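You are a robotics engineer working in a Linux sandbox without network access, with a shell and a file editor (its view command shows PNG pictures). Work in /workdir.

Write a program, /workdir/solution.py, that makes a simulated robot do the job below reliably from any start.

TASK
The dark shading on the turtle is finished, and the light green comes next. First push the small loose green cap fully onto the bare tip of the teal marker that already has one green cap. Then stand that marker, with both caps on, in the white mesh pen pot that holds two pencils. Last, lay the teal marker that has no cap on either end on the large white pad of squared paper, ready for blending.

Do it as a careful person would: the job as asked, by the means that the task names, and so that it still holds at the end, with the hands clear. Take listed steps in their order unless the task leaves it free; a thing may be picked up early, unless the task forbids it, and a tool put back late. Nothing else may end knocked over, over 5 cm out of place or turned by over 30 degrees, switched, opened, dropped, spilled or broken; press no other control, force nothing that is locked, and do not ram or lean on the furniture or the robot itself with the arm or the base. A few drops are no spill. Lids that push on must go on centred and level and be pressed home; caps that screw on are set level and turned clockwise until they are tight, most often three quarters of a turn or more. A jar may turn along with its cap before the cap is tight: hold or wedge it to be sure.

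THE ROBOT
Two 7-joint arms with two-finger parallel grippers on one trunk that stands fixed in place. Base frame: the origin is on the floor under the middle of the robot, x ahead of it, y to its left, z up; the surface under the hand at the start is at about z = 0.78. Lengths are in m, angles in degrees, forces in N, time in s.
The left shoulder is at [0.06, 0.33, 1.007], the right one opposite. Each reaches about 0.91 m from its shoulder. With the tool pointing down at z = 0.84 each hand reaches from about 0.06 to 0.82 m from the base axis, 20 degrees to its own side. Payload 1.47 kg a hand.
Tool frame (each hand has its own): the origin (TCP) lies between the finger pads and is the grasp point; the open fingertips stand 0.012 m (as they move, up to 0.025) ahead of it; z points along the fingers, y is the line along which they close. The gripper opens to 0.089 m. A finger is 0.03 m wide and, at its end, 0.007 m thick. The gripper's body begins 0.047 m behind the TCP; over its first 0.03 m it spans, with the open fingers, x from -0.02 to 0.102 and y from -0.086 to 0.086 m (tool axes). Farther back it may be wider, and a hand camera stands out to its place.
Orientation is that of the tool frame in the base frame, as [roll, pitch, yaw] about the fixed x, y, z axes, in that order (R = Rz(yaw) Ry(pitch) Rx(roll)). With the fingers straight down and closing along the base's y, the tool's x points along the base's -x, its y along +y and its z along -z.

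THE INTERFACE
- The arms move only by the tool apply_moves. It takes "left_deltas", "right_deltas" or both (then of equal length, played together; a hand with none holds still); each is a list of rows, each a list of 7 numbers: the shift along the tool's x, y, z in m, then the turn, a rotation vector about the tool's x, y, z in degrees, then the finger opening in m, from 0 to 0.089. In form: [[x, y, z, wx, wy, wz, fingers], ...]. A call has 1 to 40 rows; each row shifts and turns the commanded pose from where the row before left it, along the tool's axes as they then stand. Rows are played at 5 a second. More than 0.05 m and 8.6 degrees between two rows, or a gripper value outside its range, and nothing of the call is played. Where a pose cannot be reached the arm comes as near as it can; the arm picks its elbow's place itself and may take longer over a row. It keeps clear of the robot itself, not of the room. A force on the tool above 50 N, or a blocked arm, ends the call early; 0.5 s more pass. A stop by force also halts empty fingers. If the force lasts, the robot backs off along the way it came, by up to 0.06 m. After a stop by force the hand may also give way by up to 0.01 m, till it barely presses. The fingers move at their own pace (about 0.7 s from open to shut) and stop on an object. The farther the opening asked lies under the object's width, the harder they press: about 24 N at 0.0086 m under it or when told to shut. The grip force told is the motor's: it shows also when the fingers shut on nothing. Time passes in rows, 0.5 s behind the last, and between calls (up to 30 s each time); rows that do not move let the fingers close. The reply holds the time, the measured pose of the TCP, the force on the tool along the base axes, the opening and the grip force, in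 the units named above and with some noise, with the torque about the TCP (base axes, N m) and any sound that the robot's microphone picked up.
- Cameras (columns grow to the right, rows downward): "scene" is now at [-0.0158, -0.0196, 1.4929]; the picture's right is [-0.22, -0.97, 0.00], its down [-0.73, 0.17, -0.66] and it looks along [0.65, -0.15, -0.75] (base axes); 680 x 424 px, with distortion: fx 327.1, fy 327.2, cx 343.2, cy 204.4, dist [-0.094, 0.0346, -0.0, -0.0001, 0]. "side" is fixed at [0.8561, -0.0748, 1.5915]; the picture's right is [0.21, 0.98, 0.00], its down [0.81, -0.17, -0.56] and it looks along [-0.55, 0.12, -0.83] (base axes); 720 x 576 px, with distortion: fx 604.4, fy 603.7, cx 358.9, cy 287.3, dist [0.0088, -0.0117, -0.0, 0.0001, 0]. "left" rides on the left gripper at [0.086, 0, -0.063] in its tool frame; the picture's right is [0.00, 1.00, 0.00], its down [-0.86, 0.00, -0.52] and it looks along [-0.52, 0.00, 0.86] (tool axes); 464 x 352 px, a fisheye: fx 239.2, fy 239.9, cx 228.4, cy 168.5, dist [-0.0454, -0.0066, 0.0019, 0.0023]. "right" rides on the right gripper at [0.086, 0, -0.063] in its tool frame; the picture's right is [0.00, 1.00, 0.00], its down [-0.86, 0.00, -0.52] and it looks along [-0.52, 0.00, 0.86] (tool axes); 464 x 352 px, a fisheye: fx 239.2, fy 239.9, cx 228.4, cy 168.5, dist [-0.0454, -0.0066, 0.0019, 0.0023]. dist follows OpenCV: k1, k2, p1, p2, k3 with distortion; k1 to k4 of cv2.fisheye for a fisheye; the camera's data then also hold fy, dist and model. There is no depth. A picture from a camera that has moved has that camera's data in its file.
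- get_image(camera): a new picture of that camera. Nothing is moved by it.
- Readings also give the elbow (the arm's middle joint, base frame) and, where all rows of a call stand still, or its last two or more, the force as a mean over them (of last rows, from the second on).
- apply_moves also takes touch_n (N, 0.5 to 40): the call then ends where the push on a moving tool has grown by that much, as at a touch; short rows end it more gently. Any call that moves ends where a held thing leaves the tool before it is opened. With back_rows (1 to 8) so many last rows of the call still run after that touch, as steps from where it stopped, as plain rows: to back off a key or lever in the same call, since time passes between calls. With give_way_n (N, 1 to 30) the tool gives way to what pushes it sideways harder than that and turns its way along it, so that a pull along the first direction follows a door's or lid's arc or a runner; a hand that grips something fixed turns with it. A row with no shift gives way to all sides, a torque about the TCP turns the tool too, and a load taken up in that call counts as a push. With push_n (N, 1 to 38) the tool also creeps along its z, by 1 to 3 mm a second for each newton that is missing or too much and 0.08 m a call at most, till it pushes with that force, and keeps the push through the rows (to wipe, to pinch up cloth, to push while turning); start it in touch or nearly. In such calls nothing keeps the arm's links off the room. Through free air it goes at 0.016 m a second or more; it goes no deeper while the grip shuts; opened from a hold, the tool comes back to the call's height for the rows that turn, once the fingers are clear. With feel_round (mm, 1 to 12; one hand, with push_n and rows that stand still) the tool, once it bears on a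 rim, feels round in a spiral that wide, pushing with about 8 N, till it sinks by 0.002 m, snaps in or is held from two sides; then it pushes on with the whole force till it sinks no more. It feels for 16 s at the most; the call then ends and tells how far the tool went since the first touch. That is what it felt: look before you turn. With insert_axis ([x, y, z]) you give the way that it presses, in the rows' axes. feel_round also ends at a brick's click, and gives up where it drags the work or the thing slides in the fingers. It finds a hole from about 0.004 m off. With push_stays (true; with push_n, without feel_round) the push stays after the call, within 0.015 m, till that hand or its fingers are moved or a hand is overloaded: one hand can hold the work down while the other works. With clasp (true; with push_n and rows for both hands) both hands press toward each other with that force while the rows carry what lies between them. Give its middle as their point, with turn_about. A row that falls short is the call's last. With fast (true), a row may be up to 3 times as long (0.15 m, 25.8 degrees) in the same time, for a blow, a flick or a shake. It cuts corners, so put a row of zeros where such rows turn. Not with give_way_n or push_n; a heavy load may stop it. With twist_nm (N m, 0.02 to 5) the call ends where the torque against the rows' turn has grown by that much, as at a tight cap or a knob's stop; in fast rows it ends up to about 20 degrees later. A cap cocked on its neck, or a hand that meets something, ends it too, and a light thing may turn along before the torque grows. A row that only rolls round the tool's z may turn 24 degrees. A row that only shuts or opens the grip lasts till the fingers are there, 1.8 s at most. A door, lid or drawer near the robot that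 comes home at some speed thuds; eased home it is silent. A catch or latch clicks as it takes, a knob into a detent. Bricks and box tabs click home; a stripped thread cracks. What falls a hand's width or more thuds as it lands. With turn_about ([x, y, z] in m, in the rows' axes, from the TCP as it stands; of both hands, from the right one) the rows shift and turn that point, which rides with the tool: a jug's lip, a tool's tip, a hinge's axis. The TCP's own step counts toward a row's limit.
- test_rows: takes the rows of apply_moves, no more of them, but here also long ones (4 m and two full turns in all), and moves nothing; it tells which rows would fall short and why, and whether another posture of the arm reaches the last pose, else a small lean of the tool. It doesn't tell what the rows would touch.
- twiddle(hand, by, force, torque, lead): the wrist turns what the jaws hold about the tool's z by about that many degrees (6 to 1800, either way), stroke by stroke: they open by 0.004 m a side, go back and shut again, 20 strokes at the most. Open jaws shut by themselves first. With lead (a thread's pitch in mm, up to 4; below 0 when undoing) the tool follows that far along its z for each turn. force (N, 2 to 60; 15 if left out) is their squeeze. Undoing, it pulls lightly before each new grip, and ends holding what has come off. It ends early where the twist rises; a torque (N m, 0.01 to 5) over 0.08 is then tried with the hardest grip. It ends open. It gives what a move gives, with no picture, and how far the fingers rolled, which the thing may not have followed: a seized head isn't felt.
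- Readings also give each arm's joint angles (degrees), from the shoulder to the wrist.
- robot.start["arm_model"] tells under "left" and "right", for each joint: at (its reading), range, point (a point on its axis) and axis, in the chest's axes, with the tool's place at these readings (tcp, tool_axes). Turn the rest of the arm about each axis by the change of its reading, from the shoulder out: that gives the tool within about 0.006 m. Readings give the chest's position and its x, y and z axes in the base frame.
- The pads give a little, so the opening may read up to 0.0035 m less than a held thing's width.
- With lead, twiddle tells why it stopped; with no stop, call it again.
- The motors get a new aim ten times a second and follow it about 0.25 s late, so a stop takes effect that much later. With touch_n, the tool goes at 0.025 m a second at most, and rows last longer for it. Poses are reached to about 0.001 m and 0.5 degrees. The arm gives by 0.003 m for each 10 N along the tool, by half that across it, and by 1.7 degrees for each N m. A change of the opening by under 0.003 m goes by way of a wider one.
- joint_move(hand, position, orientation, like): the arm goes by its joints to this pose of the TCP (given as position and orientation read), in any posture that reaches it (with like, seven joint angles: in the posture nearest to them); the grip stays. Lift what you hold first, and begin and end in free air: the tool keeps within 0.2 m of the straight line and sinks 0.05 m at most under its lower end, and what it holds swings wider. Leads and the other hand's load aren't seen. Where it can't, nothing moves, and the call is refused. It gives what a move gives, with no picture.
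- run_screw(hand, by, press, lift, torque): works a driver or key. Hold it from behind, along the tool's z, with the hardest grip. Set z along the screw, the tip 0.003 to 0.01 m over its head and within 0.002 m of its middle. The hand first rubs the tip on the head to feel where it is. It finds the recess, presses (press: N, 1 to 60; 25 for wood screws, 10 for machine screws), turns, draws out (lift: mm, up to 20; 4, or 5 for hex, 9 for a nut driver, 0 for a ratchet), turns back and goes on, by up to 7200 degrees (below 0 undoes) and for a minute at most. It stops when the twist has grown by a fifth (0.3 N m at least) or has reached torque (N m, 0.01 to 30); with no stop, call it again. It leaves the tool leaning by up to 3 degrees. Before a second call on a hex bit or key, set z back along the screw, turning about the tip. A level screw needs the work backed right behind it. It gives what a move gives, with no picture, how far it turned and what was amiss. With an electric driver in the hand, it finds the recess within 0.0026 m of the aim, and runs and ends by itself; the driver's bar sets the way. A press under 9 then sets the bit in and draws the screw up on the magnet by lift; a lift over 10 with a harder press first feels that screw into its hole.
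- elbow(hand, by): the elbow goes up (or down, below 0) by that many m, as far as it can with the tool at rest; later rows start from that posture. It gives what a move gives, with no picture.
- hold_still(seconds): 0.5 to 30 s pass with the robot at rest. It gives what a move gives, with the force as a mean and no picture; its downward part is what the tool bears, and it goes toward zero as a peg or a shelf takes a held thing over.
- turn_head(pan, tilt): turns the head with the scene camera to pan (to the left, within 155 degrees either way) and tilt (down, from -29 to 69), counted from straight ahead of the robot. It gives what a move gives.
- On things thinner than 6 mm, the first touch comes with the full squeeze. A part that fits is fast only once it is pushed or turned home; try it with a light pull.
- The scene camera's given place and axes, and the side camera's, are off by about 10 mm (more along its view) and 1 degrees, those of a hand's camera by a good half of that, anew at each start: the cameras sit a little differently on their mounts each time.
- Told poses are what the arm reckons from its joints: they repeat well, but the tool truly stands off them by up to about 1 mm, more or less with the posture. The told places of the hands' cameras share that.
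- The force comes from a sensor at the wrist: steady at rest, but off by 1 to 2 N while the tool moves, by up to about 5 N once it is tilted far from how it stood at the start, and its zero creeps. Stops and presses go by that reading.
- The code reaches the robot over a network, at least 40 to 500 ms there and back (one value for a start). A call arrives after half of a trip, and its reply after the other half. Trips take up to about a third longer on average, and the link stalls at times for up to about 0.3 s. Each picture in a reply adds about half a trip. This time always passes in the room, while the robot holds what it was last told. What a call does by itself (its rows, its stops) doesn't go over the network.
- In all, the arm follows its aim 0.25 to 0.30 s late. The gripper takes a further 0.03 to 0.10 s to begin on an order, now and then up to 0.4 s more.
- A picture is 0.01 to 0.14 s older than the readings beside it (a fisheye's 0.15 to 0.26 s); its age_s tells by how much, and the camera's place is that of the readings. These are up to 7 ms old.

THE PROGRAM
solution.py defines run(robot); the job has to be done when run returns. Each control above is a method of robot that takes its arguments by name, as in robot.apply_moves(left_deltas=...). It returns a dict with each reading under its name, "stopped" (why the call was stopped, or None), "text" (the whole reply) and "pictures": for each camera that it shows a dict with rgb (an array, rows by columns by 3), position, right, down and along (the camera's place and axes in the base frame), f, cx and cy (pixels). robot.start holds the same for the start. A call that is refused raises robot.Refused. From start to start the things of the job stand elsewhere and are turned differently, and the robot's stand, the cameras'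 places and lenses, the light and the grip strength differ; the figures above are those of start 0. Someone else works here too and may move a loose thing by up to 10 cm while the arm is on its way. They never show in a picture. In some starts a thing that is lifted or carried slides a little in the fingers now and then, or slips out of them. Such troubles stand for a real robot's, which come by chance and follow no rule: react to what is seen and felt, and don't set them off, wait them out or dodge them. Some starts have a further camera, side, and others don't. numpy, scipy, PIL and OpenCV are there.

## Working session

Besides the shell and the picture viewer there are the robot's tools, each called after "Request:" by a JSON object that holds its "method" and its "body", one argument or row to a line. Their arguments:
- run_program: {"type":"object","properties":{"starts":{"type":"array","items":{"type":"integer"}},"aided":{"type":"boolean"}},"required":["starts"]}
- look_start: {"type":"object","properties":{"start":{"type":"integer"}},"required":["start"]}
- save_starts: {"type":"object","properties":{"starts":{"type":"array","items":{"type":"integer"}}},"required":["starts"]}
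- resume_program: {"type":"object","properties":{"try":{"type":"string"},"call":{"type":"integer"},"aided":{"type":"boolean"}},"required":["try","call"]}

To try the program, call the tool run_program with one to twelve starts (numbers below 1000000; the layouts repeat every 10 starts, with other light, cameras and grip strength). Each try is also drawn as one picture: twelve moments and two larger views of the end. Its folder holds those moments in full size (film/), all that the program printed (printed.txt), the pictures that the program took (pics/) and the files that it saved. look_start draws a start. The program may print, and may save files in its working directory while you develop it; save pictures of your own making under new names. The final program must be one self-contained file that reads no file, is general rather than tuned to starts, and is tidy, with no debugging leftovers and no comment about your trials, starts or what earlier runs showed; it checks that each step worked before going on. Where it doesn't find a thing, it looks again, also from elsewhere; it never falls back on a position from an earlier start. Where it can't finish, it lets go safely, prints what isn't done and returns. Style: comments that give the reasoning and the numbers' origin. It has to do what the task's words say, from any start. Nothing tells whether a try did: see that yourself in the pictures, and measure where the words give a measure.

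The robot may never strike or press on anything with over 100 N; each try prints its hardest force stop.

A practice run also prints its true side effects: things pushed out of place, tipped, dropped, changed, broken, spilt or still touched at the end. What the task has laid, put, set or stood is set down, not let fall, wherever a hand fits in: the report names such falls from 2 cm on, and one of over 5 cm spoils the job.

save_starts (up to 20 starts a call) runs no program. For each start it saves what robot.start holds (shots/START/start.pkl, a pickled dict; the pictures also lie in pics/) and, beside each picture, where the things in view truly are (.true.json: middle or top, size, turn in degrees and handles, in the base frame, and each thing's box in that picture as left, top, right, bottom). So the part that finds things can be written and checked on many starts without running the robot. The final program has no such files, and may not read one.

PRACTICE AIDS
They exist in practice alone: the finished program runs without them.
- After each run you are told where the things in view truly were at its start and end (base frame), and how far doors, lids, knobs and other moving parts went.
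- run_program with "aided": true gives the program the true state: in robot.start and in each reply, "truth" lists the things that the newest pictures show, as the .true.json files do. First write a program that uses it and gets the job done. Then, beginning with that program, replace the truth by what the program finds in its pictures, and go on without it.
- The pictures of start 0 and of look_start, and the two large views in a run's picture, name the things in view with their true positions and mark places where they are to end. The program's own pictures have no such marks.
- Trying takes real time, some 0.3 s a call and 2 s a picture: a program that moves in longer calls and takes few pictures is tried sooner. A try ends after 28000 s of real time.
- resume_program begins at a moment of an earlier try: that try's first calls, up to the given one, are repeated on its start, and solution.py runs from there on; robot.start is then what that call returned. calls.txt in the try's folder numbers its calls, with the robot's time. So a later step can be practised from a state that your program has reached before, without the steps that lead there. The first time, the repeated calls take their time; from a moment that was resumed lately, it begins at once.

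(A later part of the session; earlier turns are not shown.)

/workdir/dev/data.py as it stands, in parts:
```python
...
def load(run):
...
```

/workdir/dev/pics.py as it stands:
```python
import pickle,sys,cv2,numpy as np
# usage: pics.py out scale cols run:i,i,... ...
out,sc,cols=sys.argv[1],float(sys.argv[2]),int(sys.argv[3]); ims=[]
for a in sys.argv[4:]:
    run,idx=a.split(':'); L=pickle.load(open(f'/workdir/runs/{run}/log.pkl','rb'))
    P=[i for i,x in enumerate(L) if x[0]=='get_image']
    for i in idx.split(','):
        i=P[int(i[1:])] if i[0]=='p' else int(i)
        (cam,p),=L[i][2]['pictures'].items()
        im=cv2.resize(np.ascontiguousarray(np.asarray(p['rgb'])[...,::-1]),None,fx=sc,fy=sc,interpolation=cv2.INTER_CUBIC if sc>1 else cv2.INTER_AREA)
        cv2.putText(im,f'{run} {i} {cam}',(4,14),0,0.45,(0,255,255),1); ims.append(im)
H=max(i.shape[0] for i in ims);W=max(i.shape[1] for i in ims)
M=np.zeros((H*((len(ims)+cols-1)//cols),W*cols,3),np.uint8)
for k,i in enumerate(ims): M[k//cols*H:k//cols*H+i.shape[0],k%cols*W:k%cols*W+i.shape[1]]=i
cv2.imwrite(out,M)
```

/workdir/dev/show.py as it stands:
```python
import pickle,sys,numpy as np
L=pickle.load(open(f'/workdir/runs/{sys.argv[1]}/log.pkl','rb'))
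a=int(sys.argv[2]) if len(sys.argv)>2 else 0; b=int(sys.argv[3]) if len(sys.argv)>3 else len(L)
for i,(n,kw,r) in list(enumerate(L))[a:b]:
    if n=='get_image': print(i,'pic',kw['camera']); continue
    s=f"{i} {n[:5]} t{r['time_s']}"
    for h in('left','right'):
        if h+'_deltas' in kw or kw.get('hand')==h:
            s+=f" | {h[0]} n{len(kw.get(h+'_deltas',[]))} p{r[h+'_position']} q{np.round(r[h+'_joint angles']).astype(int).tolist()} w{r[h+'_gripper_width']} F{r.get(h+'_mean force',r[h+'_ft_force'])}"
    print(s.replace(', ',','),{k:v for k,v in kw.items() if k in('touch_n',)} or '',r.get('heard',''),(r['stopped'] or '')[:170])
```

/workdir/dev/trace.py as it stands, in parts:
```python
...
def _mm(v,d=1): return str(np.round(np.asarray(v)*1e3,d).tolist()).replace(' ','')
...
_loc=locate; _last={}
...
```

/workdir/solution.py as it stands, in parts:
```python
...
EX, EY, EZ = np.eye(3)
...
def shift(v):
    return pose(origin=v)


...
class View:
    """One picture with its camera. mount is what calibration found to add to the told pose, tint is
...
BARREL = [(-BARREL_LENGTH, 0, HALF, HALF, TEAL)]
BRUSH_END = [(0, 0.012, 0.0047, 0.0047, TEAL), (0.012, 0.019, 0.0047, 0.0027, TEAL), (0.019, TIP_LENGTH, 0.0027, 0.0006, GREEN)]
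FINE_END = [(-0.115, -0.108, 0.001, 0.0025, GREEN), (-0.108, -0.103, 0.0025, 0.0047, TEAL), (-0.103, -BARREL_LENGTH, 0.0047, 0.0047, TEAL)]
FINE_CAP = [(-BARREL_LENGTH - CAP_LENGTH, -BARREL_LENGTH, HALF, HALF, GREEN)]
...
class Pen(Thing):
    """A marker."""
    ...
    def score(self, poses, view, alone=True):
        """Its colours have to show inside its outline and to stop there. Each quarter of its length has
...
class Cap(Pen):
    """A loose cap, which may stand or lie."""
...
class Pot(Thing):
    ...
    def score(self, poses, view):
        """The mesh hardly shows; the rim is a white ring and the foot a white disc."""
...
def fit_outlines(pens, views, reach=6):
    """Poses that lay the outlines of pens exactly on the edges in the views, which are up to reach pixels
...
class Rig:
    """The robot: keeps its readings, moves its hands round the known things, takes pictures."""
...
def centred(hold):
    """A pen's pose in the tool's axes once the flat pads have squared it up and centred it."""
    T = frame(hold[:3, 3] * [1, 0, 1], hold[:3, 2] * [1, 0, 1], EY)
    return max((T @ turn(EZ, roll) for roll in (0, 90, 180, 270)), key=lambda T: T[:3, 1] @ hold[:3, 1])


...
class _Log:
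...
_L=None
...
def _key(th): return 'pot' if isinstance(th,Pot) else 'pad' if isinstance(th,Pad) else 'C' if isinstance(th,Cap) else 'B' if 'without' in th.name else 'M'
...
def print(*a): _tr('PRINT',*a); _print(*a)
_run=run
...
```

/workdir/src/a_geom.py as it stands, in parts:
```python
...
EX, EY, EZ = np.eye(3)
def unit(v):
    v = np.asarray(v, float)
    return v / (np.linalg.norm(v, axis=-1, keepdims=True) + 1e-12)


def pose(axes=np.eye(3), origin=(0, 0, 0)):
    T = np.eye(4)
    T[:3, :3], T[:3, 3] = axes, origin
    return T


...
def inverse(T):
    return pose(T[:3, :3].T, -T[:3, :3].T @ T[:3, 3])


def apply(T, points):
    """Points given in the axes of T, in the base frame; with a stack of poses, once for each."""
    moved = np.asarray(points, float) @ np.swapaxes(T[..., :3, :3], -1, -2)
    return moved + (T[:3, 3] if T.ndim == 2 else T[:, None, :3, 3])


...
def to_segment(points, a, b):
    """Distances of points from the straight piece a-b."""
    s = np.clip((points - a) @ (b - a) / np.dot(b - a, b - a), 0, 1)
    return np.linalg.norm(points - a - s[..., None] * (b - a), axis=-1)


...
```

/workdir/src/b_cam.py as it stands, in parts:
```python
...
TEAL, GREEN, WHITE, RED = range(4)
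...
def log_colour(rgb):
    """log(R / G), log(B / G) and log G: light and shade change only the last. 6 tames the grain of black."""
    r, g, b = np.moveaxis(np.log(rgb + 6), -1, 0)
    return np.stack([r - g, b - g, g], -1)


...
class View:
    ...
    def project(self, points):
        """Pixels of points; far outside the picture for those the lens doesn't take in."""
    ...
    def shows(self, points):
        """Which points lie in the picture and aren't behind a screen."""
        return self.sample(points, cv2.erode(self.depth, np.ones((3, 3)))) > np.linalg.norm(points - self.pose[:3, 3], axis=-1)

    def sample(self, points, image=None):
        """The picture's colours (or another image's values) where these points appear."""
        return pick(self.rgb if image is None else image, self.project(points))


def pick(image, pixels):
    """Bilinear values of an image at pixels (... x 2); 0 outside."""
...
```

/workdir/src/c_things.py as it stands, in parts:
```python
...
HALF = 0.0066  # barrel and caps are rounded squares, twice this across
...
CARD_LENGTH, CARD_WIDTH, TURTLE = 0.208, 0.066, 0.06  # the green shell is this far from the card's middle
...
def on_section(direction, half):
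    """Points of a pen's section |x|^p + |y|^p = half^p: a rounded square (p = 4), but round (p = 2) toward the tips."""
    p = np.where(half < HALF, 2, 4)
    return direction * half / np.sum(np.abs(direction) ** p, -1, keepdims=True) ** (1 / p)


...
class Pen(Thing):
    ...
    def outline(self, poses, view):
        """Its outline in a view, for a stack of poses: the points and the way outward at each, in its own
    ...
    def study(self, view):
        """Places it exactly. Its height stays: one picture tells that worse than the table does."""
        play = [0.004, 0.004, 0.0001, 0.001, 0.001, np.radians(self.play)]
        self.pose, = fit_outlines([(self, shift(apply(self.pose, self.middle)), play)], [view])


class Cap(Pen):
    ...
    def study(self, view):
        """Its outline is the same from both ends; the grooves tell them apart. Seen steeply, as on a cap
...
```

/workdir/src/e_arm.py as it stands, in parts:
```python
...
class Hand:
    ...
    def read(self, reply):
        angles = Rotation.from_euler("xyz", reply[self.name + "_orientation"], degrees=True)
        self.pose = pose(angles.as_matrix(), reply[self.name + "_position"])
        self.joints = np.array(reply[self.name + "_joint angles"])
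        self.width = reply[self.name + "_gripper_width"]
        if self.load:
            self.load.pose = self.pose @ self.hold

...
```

View /tmp/a.png

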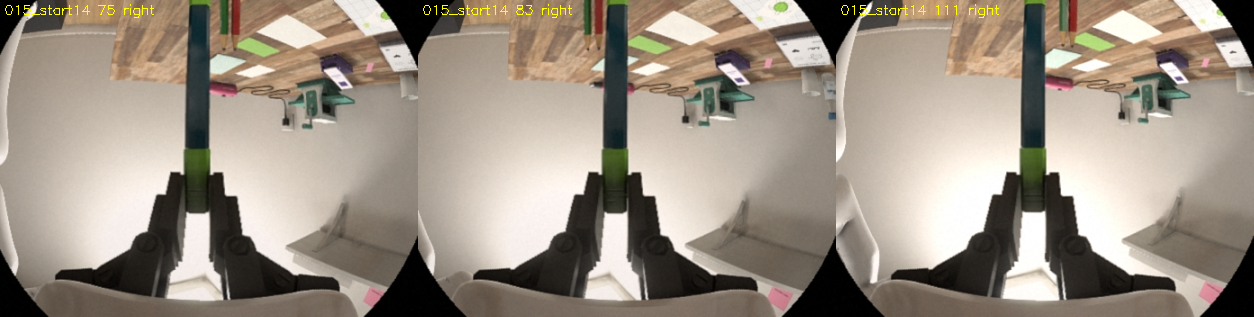

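```bash
cd /workdir && grep -A7 -B3 "no clear way" runs/015_start15/trace.txt | cut -c1-140 | head -16; echo; sed -n 15,34p runs/015_start16/trace.txt | cut -c1-130; echo; sed -n 17,44p runs/015_start18/trace.txt | grep -v "x hold" | cut -c1-170
```

```text
51 t107 !! snap stopped in row 2 (right hand): it sank and bears again, or is held from two sides; the com 
52 t108 fingers left 0.025 0.0252
55 t110 hold  M slid[-0.8,-1.5,1.2] 0.4d err[0.1,0.6,-0.3] 0deg
55 t110 PRINT While standing it in the pot: there is no clear way for the right hand.
55 t110 PRINT While standing it in the pot: there is no clear way for the right hand.
57 t117 withdraw left
61 t136 hold  M slid[0.4,0.6,-1.1] -0.8d err[1.8,-0.3,0.1] 1deg
62 t136 sight pot True [(0.68,0.34)] [353.0,-261.0,829.0] err[0.7,-0.7,0.6] 0deg  
65 t150 feel right 2.5 True left 7.8  [-0.5, -0.4, 0.9]
66 t151 fingers right 0.025 0.0252
69 t155 sight pot True [(0.63,0.0)] [352.0,-261.0,829.0] err[-0.2,-0.7,0.6] 0deg  
69 t155 stands_in True err[13.9,-10.1,-3.8] 11deg

31 t76 feel left 3 False left 1.4  [0.0, -0.2, 0.3]
33 t78 fingers left 0 0.0137
36 t85 sight C True [(0.96,0.48),(0.96,0.47)] [469.0,-30.0,798.0] err[-0.6,0.4,0.5] 0deg  
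38 t88 sight C True [(0.72,0.46),(0.53,0.11)] [470.0,-30.0,798.0] err[0.0,0.0,0.5] 0deg  
40 t90 sight C True [(0.95,0.42),(0.95,0.42)] [470.0,-30.0,798.0] err[-0.2,0.4,0.5] 0deg  
42 t94 sight C True [(0.83,0.42),(0.6,0.2)] [471.0,-30.0,798.0] err[0.7,-0.2,0.5] 0deg  
44 t96 sight C True [(0.96,0.39),(0.55,0.18)] [470.0,-30.0,798.0] err[-0.2,-0.0,0.5] 0deg  
46 t100 sight C True [(0.96,0.44),(0.54,0.22)] [471.0,-30.0,798.0] err[0.6,-0.2,0.5] 0deg  
46 t100 PRINT While capping the marker: the loose cap doesn't stay in view.
48 t103 sight C True [(0.97,0.44),(0.59,0.07)] [470.0,-30.0,798.0] err[-0.0,-0.3,0.5] 0deg  
48 t103 sight pot False []    
50 t106 sight C True [(0.94,0.47),(0.67,0.06)] [470.0,-30.0,798.0] err[0.2,-0.5,0.5] 0deg  
50 t106 sight pot False []    
52 t114 feel right 3 False left 0.5  [0.1, 0.0, 0.2]
54 t116 fingers right 0 0.0137
55 t118 meeting left ('[500.0,100.0,931.0]', [0.0, -0.71, 0.71]) cpu0.7
62 t132 hold  M slid[-1.2,-0.0,2.0] 5.8d err[-0.2,0.9,0.5] 1deg C slid[-0.3,0.2,-0.7] -1.4d err[0.6,0.0,1.2] 90deg | miss[7.2,1.8,
65 t135 hold  M slid[0.0,0.1,-0.1] 0.1d err[-0.3,1.0,0.5] 0deg C slid[-0.2,0.2,0.0] 1.8d err[0.8,-0.2,1.5] 78deg | miss[-0.0,-1.1,
67 t142 feel right 3 True left 4.7 gap [0.2,0.9,1.8] [0.2, -0.6, 0.5]
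68 t146 !! snap stopped in row 2 (right hand): it sank and bears again, or is held from two sides; the com 

35 t84 sight C True [(0.94,0.44),(0.35,0.13)] [520.0,-79.0,797.0] err[-0.1,1.3,-0.6] 0deg  
35 t84 sight pot True [(0.66,0.34)] [497.0,-146.0,828.0] err[-0.0,-0.7,-0.6] 0deg  
37 t88 sight C True [(0.94,0.45),(0.94,0.44)] [519.0,-80.0,797.0] err[-0.7,0.4,-0.6] 0deg  
37 t88 sight pot True [(0.55,0.33)] [497.0,-146.0,828.0] err[-0.3,-0.7,-0.6] 0deg  
39 t96 feel right 3 False left 0.7  [0.8, 0.2, 0.3]
41 t98 fingers right 0 0.0137
42 t100 meeting left ('[500.0,180.0,889.0]', [0.48, -0.84, 0.26]) cpu0.7
48 t114 PRINT While capping the marker: the pictures don't show how the fingers hold their load.
48 t114 meeting left ('[500.0,180.0,889.0]', [0.48, -0.84, 0.26]) cpu0.7
51 t118 hold  M slid[-0.6,-0.8,-2.0] -0.3d err[0.4,1.5,-0.1] 1deg C slid[0.3,-0.6,-3.3] -4.6d err[0.2,-0.8,1.4] 147deg | miss[1.0,-6.1,64.6] 4.3d
54 t121 PRINT While capping the marker: the pictures don't show how the fingers hold their load.
54 t121 meeting left ('[500.0,180.0,889.0]', [0.48, -0.84, 0.26]) cpu0.7
60 t129 PRINT While capping the marker: the pictures don't show how the fingers hold their load.
60 t129 meeting left ('[500.0,180.0,889.0]', [0.48, -0.84, 0.26]) cpu0.7
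63 t134 PRINT While capping the marker: the pictures don't show how the fingers hold their load.
64 t141 withdraw right
66 t151 feel left 2.5 True left 9.4 gap [-418.4,95.4,12.3] [0.1, -0.2, 0.6]
67 t153 fingers left 0.025 0.0244
69 t161 withdraw left
72 t174 feel right 2.5 True left 11.8  [-0.6, -0.6, 0.8]
73 t175 fingers right 0.025 0.0255
74 t178 withdraw left
76 t191 withdraw right
78 t196 sight C True [(0.95,0.0),(0.58,0.0)] [326.0,38.0,797.0] err[1.9,0.4,-0.6] 0deg  
```

```bash
cd /workdir && python dev/pics.py /tmp/a.png 1 3 015_start18:47,48,53,54 && grep -E "hold|PRINT" runs/015_start18/trace.txt | tail -22 | grep -v "x hold" | cut -c1-150; python dev/show.py 015_start16 35 46 | grep -v pic | cut -c1-120;  python dev/show.py 015_start15 52 62 | grep -v pic | cut -c1-120
```

```text
54 t121 PRINT While capping the marker: the pictures don't show how the fingers hold their load.
60 t129 PRINT While capping the marker: the pictures don't show how the fingers hold their load.
63 t134 PRINT While capping the marker: the pictures don't show how the fingers hold their load.
101 t251 hold  M slid[1.9,-0.7,-0.9] -0.3d err[0.1,0.4,0.5] 0deg C slid[0.9,0.6,0.0] -3.9d err[-0.7,1.0,-1.0] 57deg | miss[0.2,-0.9,57.6] 3.7d
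104 t254 hold  M slid[0.2,0.1,-0.8] 0.3d err[-0.3,0.8,1.0] 0deg C slid[-0.1,-0.2,-1.6] 5.1d err[0.5,0.2,0.5] 64deg | miss[1.6,1.6,37.2] 5.3d
107 t256 hold  M slid[0.5,0.3,-0.3] 0.6d err[-0.3,0.5,1.5] 1deg C slid[0.3,-0.2,-0.5] -0.9d err[0.6,0.7,0.0] 59deg | miss[-0.2,0.9,34.6] 1.1d
114 t272 hold  M slid[0.2,-0.3,0.2] -0.8d err[-0.2,1.0,-0.5] 1deg
116 t277 PRINT While standing it in the pot: the pictures don't show how the fingers hold their load.
118 t279 PRINT While standing it in the pot: the pictures don't show how the fingers hold their load.
120 t282 PRINT While standing it in the pot: the pictures don't show how the fingers hold their load.
122 t284 PRINT While standing it in the pot: the pictures don't show how the fingers hold their load.
122 t284 PRINT While clearing the hands: there is no place to put the marker with the green cap down
127 t301 hold  M slid[-1.8,-0.3,2.0] -0.2d err[-0.6,0.4,-1.3] 1deg
146 t352 hold  B slid[1.0,0.1,0.3] 1.4d err[1.6,-2.0,-0.5] 179deg
155 t382 PRINT The job is done.
35 apply t84.7 | r n17 p[0.4681,-0.0296,0.8902] q[-2,16,41,115,-13,54,96] w0.06 F[0.25,0.01,-0.44]   
37 apply t87.5 | r n7 p[0.4695,-0.0295,0.8923] q[-6,16,45,115,-14,54,65] w0.06 F[0.11,-0.21,-0.02]   
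39 apply t90.5 | r n7 p[0.4699,-0.0301,0.8924] q[-1,15,39,115,-12,54,95] w0.06 F[0.28,-0.09,-0.22]   
41 apply t93.5 | r n7 p[0.4692,-0.029,0.8919] q[-6,17,46,115,-15,54,67] w0.06 F[0.18,0.18,-0.06]   
43 apply t96.5 | r n7 p[0.4709,-0.0304,0.8915] q[-1,15,40,115,-12,54,100] w0.06 F[0.05,-0.12,-0.11]   
45 apply t99.5 | r n7 p[0.4695,-0.0298,0.8922] q[-4,16,43,115,-13,54,71] w0.06 F[0.29,-0.01,-0.02]   
52 apply t108.1 | l n3 p[0.4772,0.1389,0.8985] q[-24,-5,46,136,22,38,-54] w0.0252 F[-0.21,0.0,-0.62]   
53 apply t110.0 | l n7 p[0.4686,0.1545,0.9665] q[-23,-16,40,132,26,52,-58] w0.0252 F[-0.26,0.07,-0.3]   
56 apply t115.1 | l n19 p[0.2998,0.5798,1.0507] q[-31,-27,-12,128,-6,78,-150] w0.0603 F[-0.3,0.28,-0.1]   
57 joint t116.8 | l n0 p[0.3003,0.5798,1.0499] q[17,-42,-45,126,-29,86,-128] w0.0603 F[0.0,-0.3,-0.2]   
58 apply t125.5 | r n40 p[0.435,-0.0734,1.1403] q[12,12,9,76,24,111,27] w0.0136 F[-0.2,0.2,0.2]   
59 apply t134.1 | r n40 p[0.3334,-0.2542,1.1401] q[27,-35,-8,119,-4,97,-143] w0.0136 F[0.3,0.0,0.0]   
60 apply t135.9 | r n6 p[0.3308,-0.2582,1.0579] q[28,-40,-9,135,-6,84,-147] w0.0136 F[-0.07,-0.17,-0.17]   
```

View /tmp/a.png

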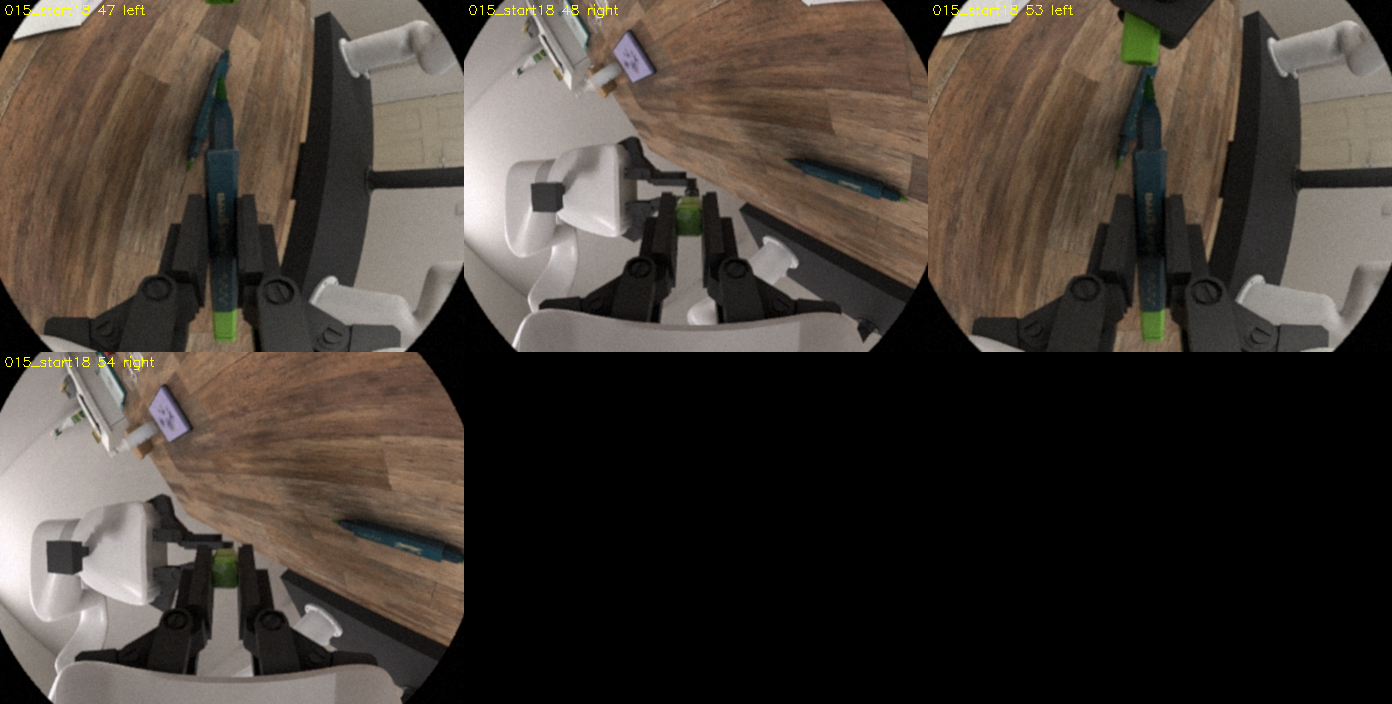

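```bash
cd /workdir && cp solution.py dev/sol_015.py && cat > dev/replay.py <<'E'
"""Offline replay of a logged run with the version that made it; records every view with context.
usage: replay.py VERSION RUN...   -> dev/rec/RUN.pkl"""
import sys,pickle,importlib.util,os,copy,numpy as np
ver=sys.argv[1]
spec=importlib.util.spec_from_file_location('solution',f'/workdir/dev/sol_{ver}.py'); S=importlib.util.module_from_spec(spec); sys.modules['solution']=S; spec.loader.exec_module(S)
class End(BaseException): pass
class Fake:
    class Refused(Exception): pass
    def __init__(s,L): s.L=L; s.i=0; s.start=L[0][2]
    def __getattr__(s,n):
        def g(**kw):
            s.i+=1
            if s.i>=len(s.L) or s.L[s.i][0]!=n: raise End()
            return s.L[s.i][2]
        return g
os.makedirs('/workdir/dev/rec',exist_ok=True)
S._print=lambda *a:None
look=S.Rig.look
for run in sys.argv[2:]:
    L=pickle.load(open(f'/workdir/runs/{run}/log.pkl','rb')); F=Fake(L); S._L=S._Log(F); rec=[]
    def look2(s,hand,loads=False):
        v=look(s,hand,loads)
        if hand.tint is not None:
            rec.append(dict(i=F.i,hand=hand.name,pic=L[F.i][2]['pictures'][hand.name],mount=hand.mount,tint=hand.tint,screens=v.screens,loads=loads,table=s.table,truth=L[F.i][2].get('truth'),true=dict(S._L.true),known=dict(S._L.known),
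              hands={h.name:dict(pose=h.pose,joints=h.joints,load=h.load and S._key(h.load),hold=h.hold,parts=h.load and h.load.parts) for h in s.hands},caller=sys._getframe(1).f_code.co_name,
              things={S._key(t):t.pose for t in s.things}))
        return v
    S.Rig.look=look2
    try: S._run(S._L)
    except End: pass
    print(run,F.i,len(L),len(rec)); pickle.dump(rec,open(f'/workdir/dev/rec/{run}.pkl','wb'))
E
(OMP_NUM_THREADS=1 OPENBLAS_NUM_THREADS=1 python dev/replay.py 015 015_start10 015_start11 015_start12 015_start15 015_start16 & OMP_NUM_THREADS=1 OPENBLAS_NUM_THREADS=1 python dev/replay.py 015 015_start14 015_start17 015_start18 015_start19 014_start3; wait)
```

```text
015_start10 270 271 82
015_start11 99 100 29
015_start12 90 91 24
015_start15 89 90 23
015_start16 110 111 31
015_start14 407 408 149
015_start17 93 94 27
015_start18 155 156 46
015_start19 88 89 23
014_start3 89 90 25
```

```bash
cd /workdir && rm -f trace.txt log.pkl && cat > dev/recs.py <<'E'
import sys,pickle,glob,numpy as np,cv2
sys.path.insert(0,'/workdir')
import solution as S
from solution import *
from solution import _key,_mm,_loc
def recs(run): return pickle.load(open(f'/workdir/dev/rec/{run}.pkl','rb'))
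RUNS=sorted(p.split('/')[-1][:-4] for p in glob.glob('/workdir/dev/rec/*.pkl'))
def view(r): return View(r['pic'],r['mount'],r['tint'],r['screens'])
def pen_of(k,parts=None):
    if k=='C': return Cap('cap')
    return Pen('with' if k=='M' else 'without',parts or (FINE_CAP+BARREL+BRUSH_END if k=='M' else FINE_END+BARREL+BRUSH_END))
def hold_groups(R):
    G=[]
    for r in R:
        if not r['loads']: continue
        if G and G[-1][-1]['i']==r['i']-1 and G[-1][-1]['hand']!=r['hand'] and len(G[-1])==1: G[-1].append(r)
        else: G.append([r])
    return G
E
cat > dev/t30.py <<'E'
from recs import *
for run in sys.argv[1:] or RUNS:
    out=[]
    for g in hold_groups(recs(run))[:14]:
        V=[view(r) for r in g]; H=[h for h in g[0]['hands'].values() if h['load']]
        pens=[]
        for h in H:
            p=pen_of(h['load'],h['parts']); p.pose=h['pose']@centred(h['hold']); pens.append(p)
        Ts=fit_outlines([(p,h['pose']@shift(EZ*0.015),[0.003,0.0007,0.003,0.005,0.06,0.005]) for p,h in zip(pens,H)],V,25)
        out.append(f"{g[0]['i']}:"+' '.join(h['load']+'/'.join(f"{p.score(T[None],v,alone=False)[0]*100:.0f}" for v in V) for p,h,T in zip(pens,H,Ts)))
    print(run,' | '.join(out))
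E
cd dev && python t30.py; cd ..; python dev/pics.py /tmp/a.png 1 3 015_start18:116,127,146
```

```text
Traceback (most recent call last):
  File "/workdir/dev/t30.py", line 11, in <module>
    print(run,' | '.join(out))
    ~~~~~^^^^^^^^^^^^^^^^^^^^^
  File "/workdir/solution.py", line 1707, in print
    def print(*a): _tr('PRINT',*a); _print(*a)
                   ~~~^^^^^^^^^^^^
  File "/workdir/solution.py", line 1658, in _tr
    def _tr(*a): _L.lines.append(f"{len(_L.items)-1} t{_L.t:.0f} "+' '.join(str(x) for x in a))
                 ^^^^^^^^
AttributeError: 'NoneType' object has no attribute 'lines'
```

View /tmp/a.png

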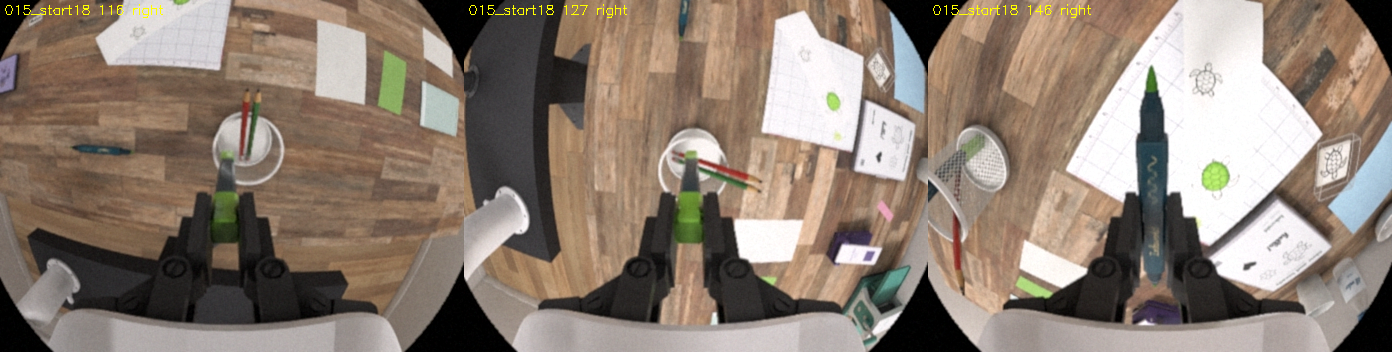

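```bash
cd /workdir/dev && echo "from builtins import print" >> recs.py && python t30.py
```

```text
014_start3 44:M87/59 C0/83 | 47:M82/53 C86/75 | 50:M82/59 C80/76 | 57:M96/64 | 60:M74 | 79:B82
015_start10 
015_start11 48:M74/48 C27/78 | 51:M67/37 C83/76 | 54:M75/59 C79/77 | 57:M70/43 C85/75 | 64:M83/46 | 69:M71 | 90:B76
015_start12 45:M75/50 C60/76 | 48:M84/49 C95/73 | 55:M82/43 | 60:M55 | 81:B78
015_start14 56:M86/71 C100/88 | 59:M86/73 C99/91 | 62:M86/74 C97/87 | 69:M91/77 | 74:M65 | 82:M66 | 89:M65 | 96:M67 | 103:M68 | 110:M66 | 117:M67 | 124:M63 | 131:M65 | 140:M63
015_start15 44:M90/51 C100/85 | 47:M89/49 C100/79 | 54:M93/60 | 61:M55 | 80:B73
015_start16 61:M73/52 C45/78 | 64:M74/61 C76/77 | 71:M78/62 | 81:M57 | 100:B82
015_start17 45:M77/56 C42/77 | 48:M77/48 C97/79 | 51:M82/51 C99/73 | 58:M76/51 | 61:M76 | 83:B89
015_start18 47:M70/4 C15/83 | 50:M74/21 C34/71 | 53:M68/1 C61/70 | 59:M73/5 C71/78 | 62:M74/3 C54/85 | 100:M72/33 C0/82 | 103:M71/31 C93/77 | 106:M67/50 C97/81 | 113:M85/41 | 116:M36 | 118:M36 | 120:M39 | 122:M34 | 127:M50
015_start19 44:M74/45 C30/79 | 47:M73/43 C95/78 | 54:M77/45 | 59:M78 | 78:B87
```

```bash
cd /workdir/dev && cat > t31.py <<'E'
from recs import *
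import collections
from multiprocessing import Pool
def kind(r,T,cap):
    m=apply(T,cap.middle); K=r['known']
    if 'C' in K and np.linalg.norm(m-apply(K['C'],cap.middle))<0.012 and r['hands']['right']['load']!='C' and r['things'].get('C',0) is not 0: return 'TRUE' 
    if 'C' in K and np.linalg.norm(m-apply(K['C'],cap.middle))<0.03 and 'C' in r['things']: return 'near'
    if 'M' in K and to_segment(m[None],*apply(K['M'],[EZ*-0.125,EZ*0.035]))[0]<0.03: return 'marker'
    if 'card' in K and min(np.linalg.norm((m-apply(K['card'],EX*TURTLE*w))[:2]) for w in(1,-1))<0.03: return 'shell'
    if 'pad' in K and np.abs(apply(inverse(K['pad']),m)[:2]).max()<0.1: return 'pad'
    return 'other'
def work(run):
    out=[]
    for r in recs(run)[:60]:
        if r['loads'] or r['caller']=='still_there': continue
        v=view(r); cap=Cap('c')
        for fit,_,T in _loc(cap,v,r['table']):
            out.append((kind(r,T,cap),round(float(fit),2),run[4:],r['i'],'S' if abs(T[2,2])>0.7 else 'L',_mm(apply(T,cap.middle)[:2],0)))
    return out
if __name__=='__main__':
    A=sum(Pool(2).map(work,RUNS),[]); pickle.dump(A,open('/tmp/cands.pkl','wb'))
    for k in('shell','pad','other','marker'):
        B=sorted([a for a in A if a[0]==k],key=lambda a:-a[1]); print(k,len(B),[b[1:] for b in B[:6]])
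    best=collections.defaultdict(float)
    for a in A:
        if a[0]=='TRUE' and a[2]=='start10' and a[3]>43: best[a[3]]=max(best[a[3]],a[1])
    print(dict(best))
E
OMP_NUM_THREADS=1 OPENBLAS_NUM_THREADS=1 python -W ignore t31.py
```

```text
multiprocessing.pool.RemoteTraceback: 
"""
Traceback (most recent call last):
  File "/workdir/dev/t31.py", line 17, in work
    for fit,_,T in _loc(cap,v,r['table']):
                   ^^^^
NameError: name '_loc' is not defined
"""

The above exception was the direct cause of the following exception:

Traceback (most recent call last):
  File "/workdir/dev/t31.py", line 21, in <module>
    A=sum(Pool(2).map(work,RUNS),[]); pickle.dump(A,open('/tmp/cands.pkl','wb'))
          ~~~~~~~~~~~^^^^^^^^^^^
NameError: name '_loc' is not defined
```

```bash
cd /workdir/dev && echo "key,mm,loc=_key,_mm,_loc" >> recs.py && sed -i 's/_loc(/loc(/; s/_mm(/mm(/' t31.py && time OMP_NUM_THREADS=1 OPENBLAS_NUM_THREADS=1 python -W ignore t31.py
```

```text
shell 327 [(0.84, 'start17', 26, 'L', '[532.0,-45.0]'), (0.82, 'start18', 26, 'L', '[729.0,-27.0]'), (0.81, 'start18', 26, 'L', '[729.0,-27.0]'), (0.75, 'start10', 29, 'L', '[511.0,-63.0]'), (0.75, 'start14', 149, 'L', '[674.0,-16.0]'), (0.72, 'start16', 27, 'L', '[661.0,-21.0]')]
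pad 18 [(0.53, 'start14', 83, 'S', '[645.0,-22.0]'), (0.51, 'start11', 19, 'L', '[543.0,-174.0]'), (0.51, 'start11', 79, 'L', '[562.0,-171.0]'), (0.49, 'start11', 79, 'L', '[562.0,-170.0]'), (0.46, 'start11', 79, 'S', '[553.0,-164.0]'), (0.45, 'start11', 79, 'L', '[529.0,-161.0]')]
other 380 [(0.8, 'start11', 98, 'L', '[544.0,-349.0]'), (0.75, 'start11', 98, 'S', '[545.0,-335.0]'), (0.66, 'start10', 46, 'L', '[581.0,-401.0]'), (0.66, 'start10', 201, 'L', '[582.0,-403.0]'), (0.62, 'start3', 87, 'L', '[352.0,-389.0]'), (0.61, 'start16', 48, 'L', '[595.0,-352.0]')]
marker 121 [(0.81, 'start11', 19, 'S', '[621.0,273.0]'), (0.8, 'start11', 19, 'L', '[629.0,281.0]'), (0.73, 'start16', 21, 'L', '[613.0,283.0]'), (0.71, 'start17', 20, 'L', '[560.0,224.0]'), (0.7, 'start11', 21, 'L', '[610.0,272.0]'), (0.7, 'start17', 20, 'L', '[561.0,224.0]')]
{46: 0.6, 52: 0.73, 56: 0.41, 58: 0.6, 60: 0.58, 70: 0.59, 72: 0.58, 74: 0.32, 83: 0.65, 85: 0.62, 87: 0.73, 90: 0.74, 99: 0.59, 103: 0.53, 105: 0.43, 107: 0.6, 112: 0.71, 116: 0.58, 119: 0.59, 130: 0.61, 133: 0.6, 147: 0.88, 149: 0.76, 155: 0.6, 158: 0.68, 166: 0.59, 168: 0.53, 174: 0.59, 181: 0.37, 185: 0.6, 187: 0.6, 201: 0.6}
real	0m41.923s
user	1m17.427s
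sys	0m3.859s
```

```bash
cd /workdir/dev && python - <<'E'
import re
s=open('t31.py').read()
s=s.replace("            out.append(","            d=v.pose[:3,3]-apply(T,cap.middle)\n            if np.linalg.norm(d)>0.33 or unit(d)[2]<0.8: continue\n            out.append(").replace("recs(run)[:60]","recs(run)[:90]")
open('t31.py','w').write(s)
E
OMP_NUM_THREADS=1 OPENBLAS_NUM_THREADS=1 python -W ignore t31.py
```

```text
shell 86 [(0.63, 'start19', 25, 'L', '[556.0,-8.0]'), (0.63, 'start19', 25, 'L', '[555.0,-6.0]'), (0.61, 'start19', 25, 'L', '[557.0,-9.0]'), (0.59, 'start17', 74, 'S', '[522.0,-41.0]'), (0.58, 'start14', 41, 'S', '[673.0,-17.0]'), (0.58, 'start15', 88, 'S', '[538.0,-124.0]')]
pad 0 []
other 113 [(0.58, 'start17', 69, 'L', '[496.0,-397.0]'), (0.55, 'start3', 68, 'L', '[558.0,-189.0]'), (0.54, 'start14', 79, 'S', '[388.0,-103.0]'), (0.54, 'start14', 144, 'S', '[408.0,-105.0]'), (0.54, 'start14', 152, 'S', '[407.0,-105.0]'), (0.54, 'start14', 160, 'S', '[408.0,-105.0]')]
marker 39 [(0.58, 'start17', 24, 'L', '[559.0,225.0]'), (0.58, 'start18', 78, 'S', '[376.0,-17.0]'), (0.58, 'start19', 25, 'L', '[560.0,224.0]'), (0.57, 'start10', 26, 'L', '[558.0,224.0]'), (0.57, 'start16', 27, 'L', '[608.0,273.0]'), (0.57, 'start17', 24, 'L', '[559.0,225.0]')]
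{46: 0.6, 58: 0.6, 60: 0.58, 72: 0.58, 107: 0.6, 116: 0.58, 119: 0.59, 133: 0.6, 174: 0.59, 185: 0.6, 187: 0.6, 201: 0.6, 206: 0.6, 208: 0.59, 210: 0.59, 212: 0.58}
```

```bash
cd /workdir/dev && cat > t32.py <<'E'
from recs import *
from t31 import kind
from multiprocessing import Pool
def work(run):
    out=[]
    for n,r in enumerate(recs(run)[:90]):
        if r['loads'] or r['caller']=='still_there': continue
        v=view(r); cap=Cap('c')
        for fit,_,T in loc(cap,v,r['table']):
            d=v.pose[:3,3]-apply(T,cap.middle)
            if np.linalg.norm(d)>0.36 or unit(d)[2]<0.7 or fit<0.35: continue
            cap.pose=T; Pen.study(cap,v)
            out.append(dict(kind=kind(r,T,cap),fit=fit,run=run,n=n,i=r['i'],T=T,T2=cap.pose))
    return out
if __name__=='__main__':
    A=sum(Pool(2).map(work,RUNS),[]); pickle.dump(A,open('/tmp/cands.pkl','wb')); print(len(A))
E
OMP_NUM_THREADS=1 OPENBLAS_NUM_THREADS=1 python -W ignore t32.py
cat > t33.py <<'E'
from recs import *
import functools
A=pickle.load(open('/tmp/cands.pkl','rb')); RR=functools.cache(recs); VV=functools.cache(lambda run,n:view(RR(run)[n]))
cap=Cap('c')
def prof(T,v):
    points,outward,colour,end=cap.outline(T[None],v); rim=apply(T,points[0]); px=v.project(rim)
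    normal=unit(v.project(apply(T,points[0]+outward[0]*0.001))-px); o=np.arange(-4,4.1,0.25)
    ac=lambda im,by:pick(im,px[:,None]+normal[:,None]*(o+by)[:,None])
    g=np.linalg.norm(ac(v.rgb,0.7)-ac(v.rgb,-0.7),axis=-1); ins=ac(v.colours,-1.5)[...,GREEN]; outs=ac(v.colours,2.5)[...,GREEN]
    w=np.linalg.norm(np.gradient(px,axis=0),axis=-1); w=np.minimum(w,2*np.median(w)+1)*v.shows(rim+unit(v.pose[:3,3]-rim)*0.003)
    return o,g,ins,outs,w
def f1(T,v,tol=0.8,k=0.7):
    o,g,ins,outs,w=prof(T,v); m=g*np.minimum(2*ins,1)*(1-k*outs); return np.sum(w*(np.abs(o[m.argmax(1)])<=tol)*(m.max(1)>2))/max(w.sum(),1)
def f2(T,v):
    o,g,ins,outs,w=prof(T,v); m=g*np.minimum(2*ins,1)*(1-0.7*outs); return np.sum(w*m[:,np.abs(o)<=0.5].max(1)/(m.max(1)+1))/max(w.sum(),1)
def solid(T,v):
    near=unit(apply(inverse(T),v.pose[:3,3])*[1,1,0]); z=np.linspace(0.001,0.034,12)
    skin=on_section(near+np.cross(EZ,near)*np.linspace(-1.2,1.2,7)[:,None],HALF)[:,None]+np.outer(z,EZ)
    return v.sample(apply(T,skin),v.colours)[...,GREEN].mean()
F={'fit':lambda a,v:a['fit'],'f1':lambda a,v:f1(a['T2'],v),'f1w':lambda a,v:f1(a['T2'],v,1.1),'f1raw':lambda a,v:f1(a['T'],v,1.1),'f2':lambda a,v:f2(a['T2'],v),'solid':lambda a,v:solid(a['T2'],v)}
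# true = best candidate of a view near the true cap
best={}
for a in A:
    if a['kind']=='TRUE' and a['fit']>best.get((a['run'],a['n']),{'fit':0})['fit']: best[a['run'],a['n']]=a
G={'adjacent':[a for a in best.values() if a['run']=='015_start10' and a['i']>43],'free':[a for a in best.values() if not(a['run']=='015_start10' and a['i']>43)]}
for k in('shell','other','pad'): G[k]=[a for a in A if a['kind']==k]
if __name__=='__main__':
  for name,f in F.items():
    s=name.ljust(6)
    for k,B in G.items():
        if B: s+=f" | {k} n{len(B)} "+' '.join(f'{x:.2f}' for x in np.percentile([f(a,VV(a['run'],a['n'])) for a in B],[0,10,50] if k in('adjacent','free') else [50,90,100]))
    print(s)
E
python -W ignore t33.py
```

```text
439
fit    | adjacent n21 0.58 0.58 0.59 | free n52 0.67 0.83 0.94 | shell n115 0.48 0.61 0.72 | other n107 0.41 0.52 0.58 | pad n3 0.46 0.50 0.51
f1     | adjacent n21 0.68 0.70 0.74 | free n52 0.20 0.46 0.77 | shell n115 0.28 0.42 0.78 | other n107 0.36 0.62 0.87 | pad n3 0.44 0.62 0.66
f1w    | adjacent n21 0.71 0.71 0.86 | free n52 0.45 0.63 0.85 | shell n115 0.33 0.52 0.78 | other n107 0.43 0.73 0.89 | pad n3 0.72 0.94 0.99
f1raw  | adjacent n21 0.50 0.56 0.66 | free n52 0.47 0.62 0.82 | shell n115 0.21 0.37 0.53 | other n107 0.29 0.50 0.70 | pad n3 0.25 0.28 0.28
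f2     | adjacent n21 0.80 0.84 0.90 | free n52 0.68 0.81 0.91 | shell n115 0.44 0.66 0.82 | other n107 0.53 0.80 0.90 | pad n3 0.66 0.74 0.76
solid  | adjacent n21 0.91 0.92 0.96 | free n52 0.66 0.80 0.94 | shell n115 0.68 0.80 0.94 | other n107 0.51 0.90 0.98 | pad n3 0.40 0.43 0.44
```

```bash
cd /workdir/dev && cat > t34.py <<'E'
from t33 import *
def comb(a):
    v=VV(a['run'],a['n']); return a['fit'],f2(a['T2'],v),solid(a['T2'],v)
B=[a for k in('shell','other','pad') for a in G[k]]
for a in B+G['adjacent']+G['free']: a['c']=comb(a); a['s']=np.prod(a['c'])
B.sort(key=lambda a:-a['s']); seen=set(); show=[]
for a in B:
    k=(a['run'],tuple(np.round(apply(a['T'],cap.middle)[:2]/0.03)))
    if k not in seen: seen.add(k); show.append(a)
show=show[:14]+sorted(G['adjacent'],key=lambda a:a['s'])[:2]+sorted(G['free'],key=lambda a:a['s'])[:5]
ims=[]
for a in show:
    v=VV(a['run'],a['n']); c=v.project(apply(a['T2'],cap.middle)); c=np.round(c)
    im=cv2.resize(cv2.getRectSubPix(np.uint8(v.rgb[...,::-1]),(60,60),(c[0]-.5,c[1]-.5)),None,fx=3,fy=3,interpolation=cv2.INTER_CUBIC)
    for p in (v.project(apply(a['T2'],cap.outline(a['T2'][None],v)[0][0]))[::3]-c+30.5)*3: cv2.circle(im,tuple(map(int,p)),1,(255,0,255),-1)
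    cv2.putText(im,f"{a['run'][9:]}:{a['i']} {a['kind']} {a['s']:.2f}",(2,12),0,0.42,(0,0,255),1); cv2.putText(im,' '.join(f'{x:.2f}' for x in a['c']),(2,174),0,0.42,(0,0,255),1); ims.append(im)
cv2.imwrite('/tmp/a.png',np.vstack([np.hstack(ims[i:i+7]) for i in range(0,21,7)]))
E
python -W ignore t34.py
```

```text
(no output)
```

View /tmp/a.png

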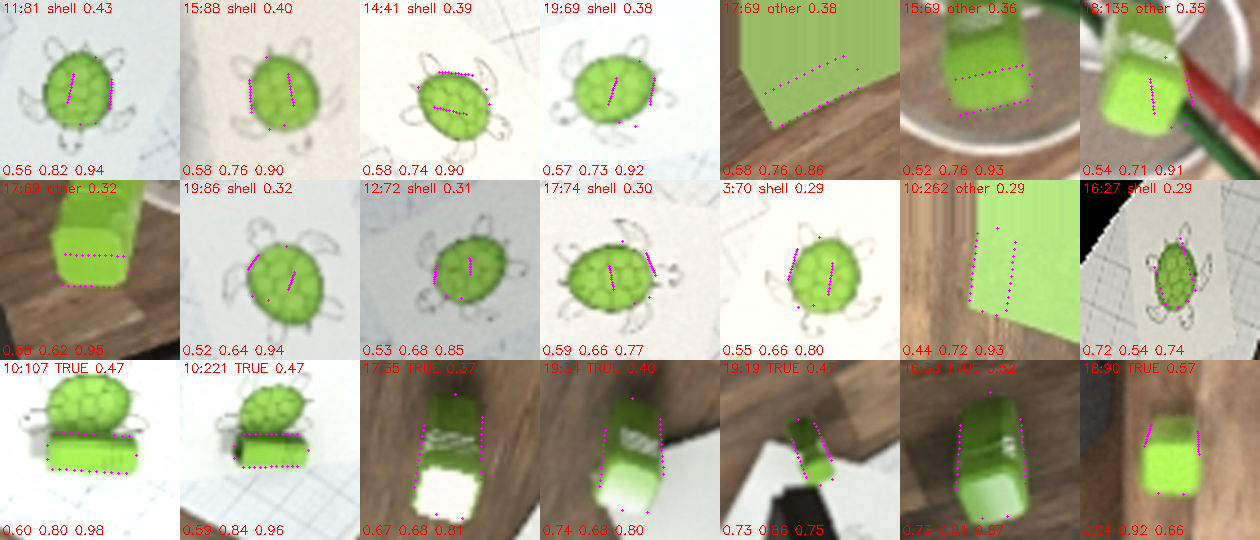

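```bash
cd /workdir/dev && cat > t35.py <<'E'
from t33 import *
def f3(T,v,tol,thr):
    o,g,ins,outs,w=prof(T,v); m=g*np.minimum(2*ins,1)*(1-0.7*outs); return np.sum(w*(np.abs(o[m.argmax(1)])<=tol)*(m.max(1)>thr))/max(w.sum(),1)
def f4(T,v,thr):
    # each long side on its own: the step across it, averaged along it
    points,outward,colour,end=cap.outline(T[None],v); rim=apply(T,points[0]); px=v.project(rim)
    n=unit(v.project(apply(T,points[0]+outward[0]*0.001))-px); o=np.arange(-2,2.1,0.5)[:,None,None]
    step=log_colour(pick(v.rgb,px+n*(o+1)))-log_colour(pick(v.rgb,px+n*(o-1)))
    s=np.linalg.norm(step[:,:64].reshape(len(o),8,8,3).mean(2),axis=-1)
    return np.median(s.max(0).reshape(2,4),1).min()
for name,f in {'f3 1.1 2':lambda a,v:f3(a['T2'],v,1.1,2),'f3 1.1 5':lambda a,v:f3(a['T2'],v,1.1,5),'f3 1.3 4':lambda a,v:f3(a['T2'],v,1.3,4),'f4':lambda a,v:f4(a['T'],v,0),'solid':lambda a,v:solid(a['T'],v),
   'fit+f3':lambda a,v:(a['fit']+f3(a['T2'],v,1.1,4))/2,'fit+f3 *solid':lambda a,v:(a['fit']+f3(a['T2'],v,1.1,4))/2*solid(a['T'],v)}.items():
    s=name.ljust(6)
    for k,B in G.items():
        B=[a for a in B if abs(a['T'][2,2])<0.5 and a['fit']>0.45]
        if B: s+=f" | {k} n{len(B)} "+' '.join(f'{x:.2f}' for x in np.percentile([f(a,VV(a['run'],a['n'])) for a in B],[0,10,50] if k in('adjacent','free') else [50,90,100]))
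    print(s)
E
python -W ignore t35.py
```

```text
f3 1.1 2 | adjacent n21 0.71 0.71 0.86 | free n3 0.66 0.70 0.85 | shell n44 0.33 0.38 0.53 | other n12 0.55 0.71 0.75 | pad n2 0.86 0.96 0.99
f3 1.1 5 | adjacent n21 0.71 0.71 0.82 | free n3 0.66 0.70 0.85 | shell n44 0.33 0.38 0.51 | other n12 0.52 0.69 0.70 | pad n2 0.81 0.91 0.94
f3 1.3 4 | adjacent n21 0.71 0.73 0.90 | free n3 0.84 0.84 0.86 | shell n44 0.37 0.47 0.61 | other n12 0.54 0.69 0.70 | pad n2 0.89 0.96 0.98
f4     | adjacent n21 0.13 0.16 0.24 | free n3 0.70 0.70 0.72 | shell n44 0.18 0.47 0.60 | other n12 0.05 0.38 0.59 | pad n2 0.57 0.73 0.77
solid  | adjacent n21 0.94 0.94 0.96 | free n3 0.98 0.98 0.99 | shell n44 0.76 0.79 0.81 | other n12 0.79 0.95 0.97 | pad n2 0.46 0.47 0.47
fit+f3 | adjacent n21 0.65 0.66 0.72 | free n3 0.76 0.78 0.88 | shell n44 0.42 0.51 0.58 | other n12 0.50 0.59 0.63 | pad n2 0.65 0.72 0.74
fit+f3 *solid | adjacent n21 0.62 0.64 0.69 | free n3 0.76 0.78 0.86 | shell n44 0.32 0.39 0.44 | other n12 0.41 0.49 0.54 | pad n2 0.30 0.33 0.34
```

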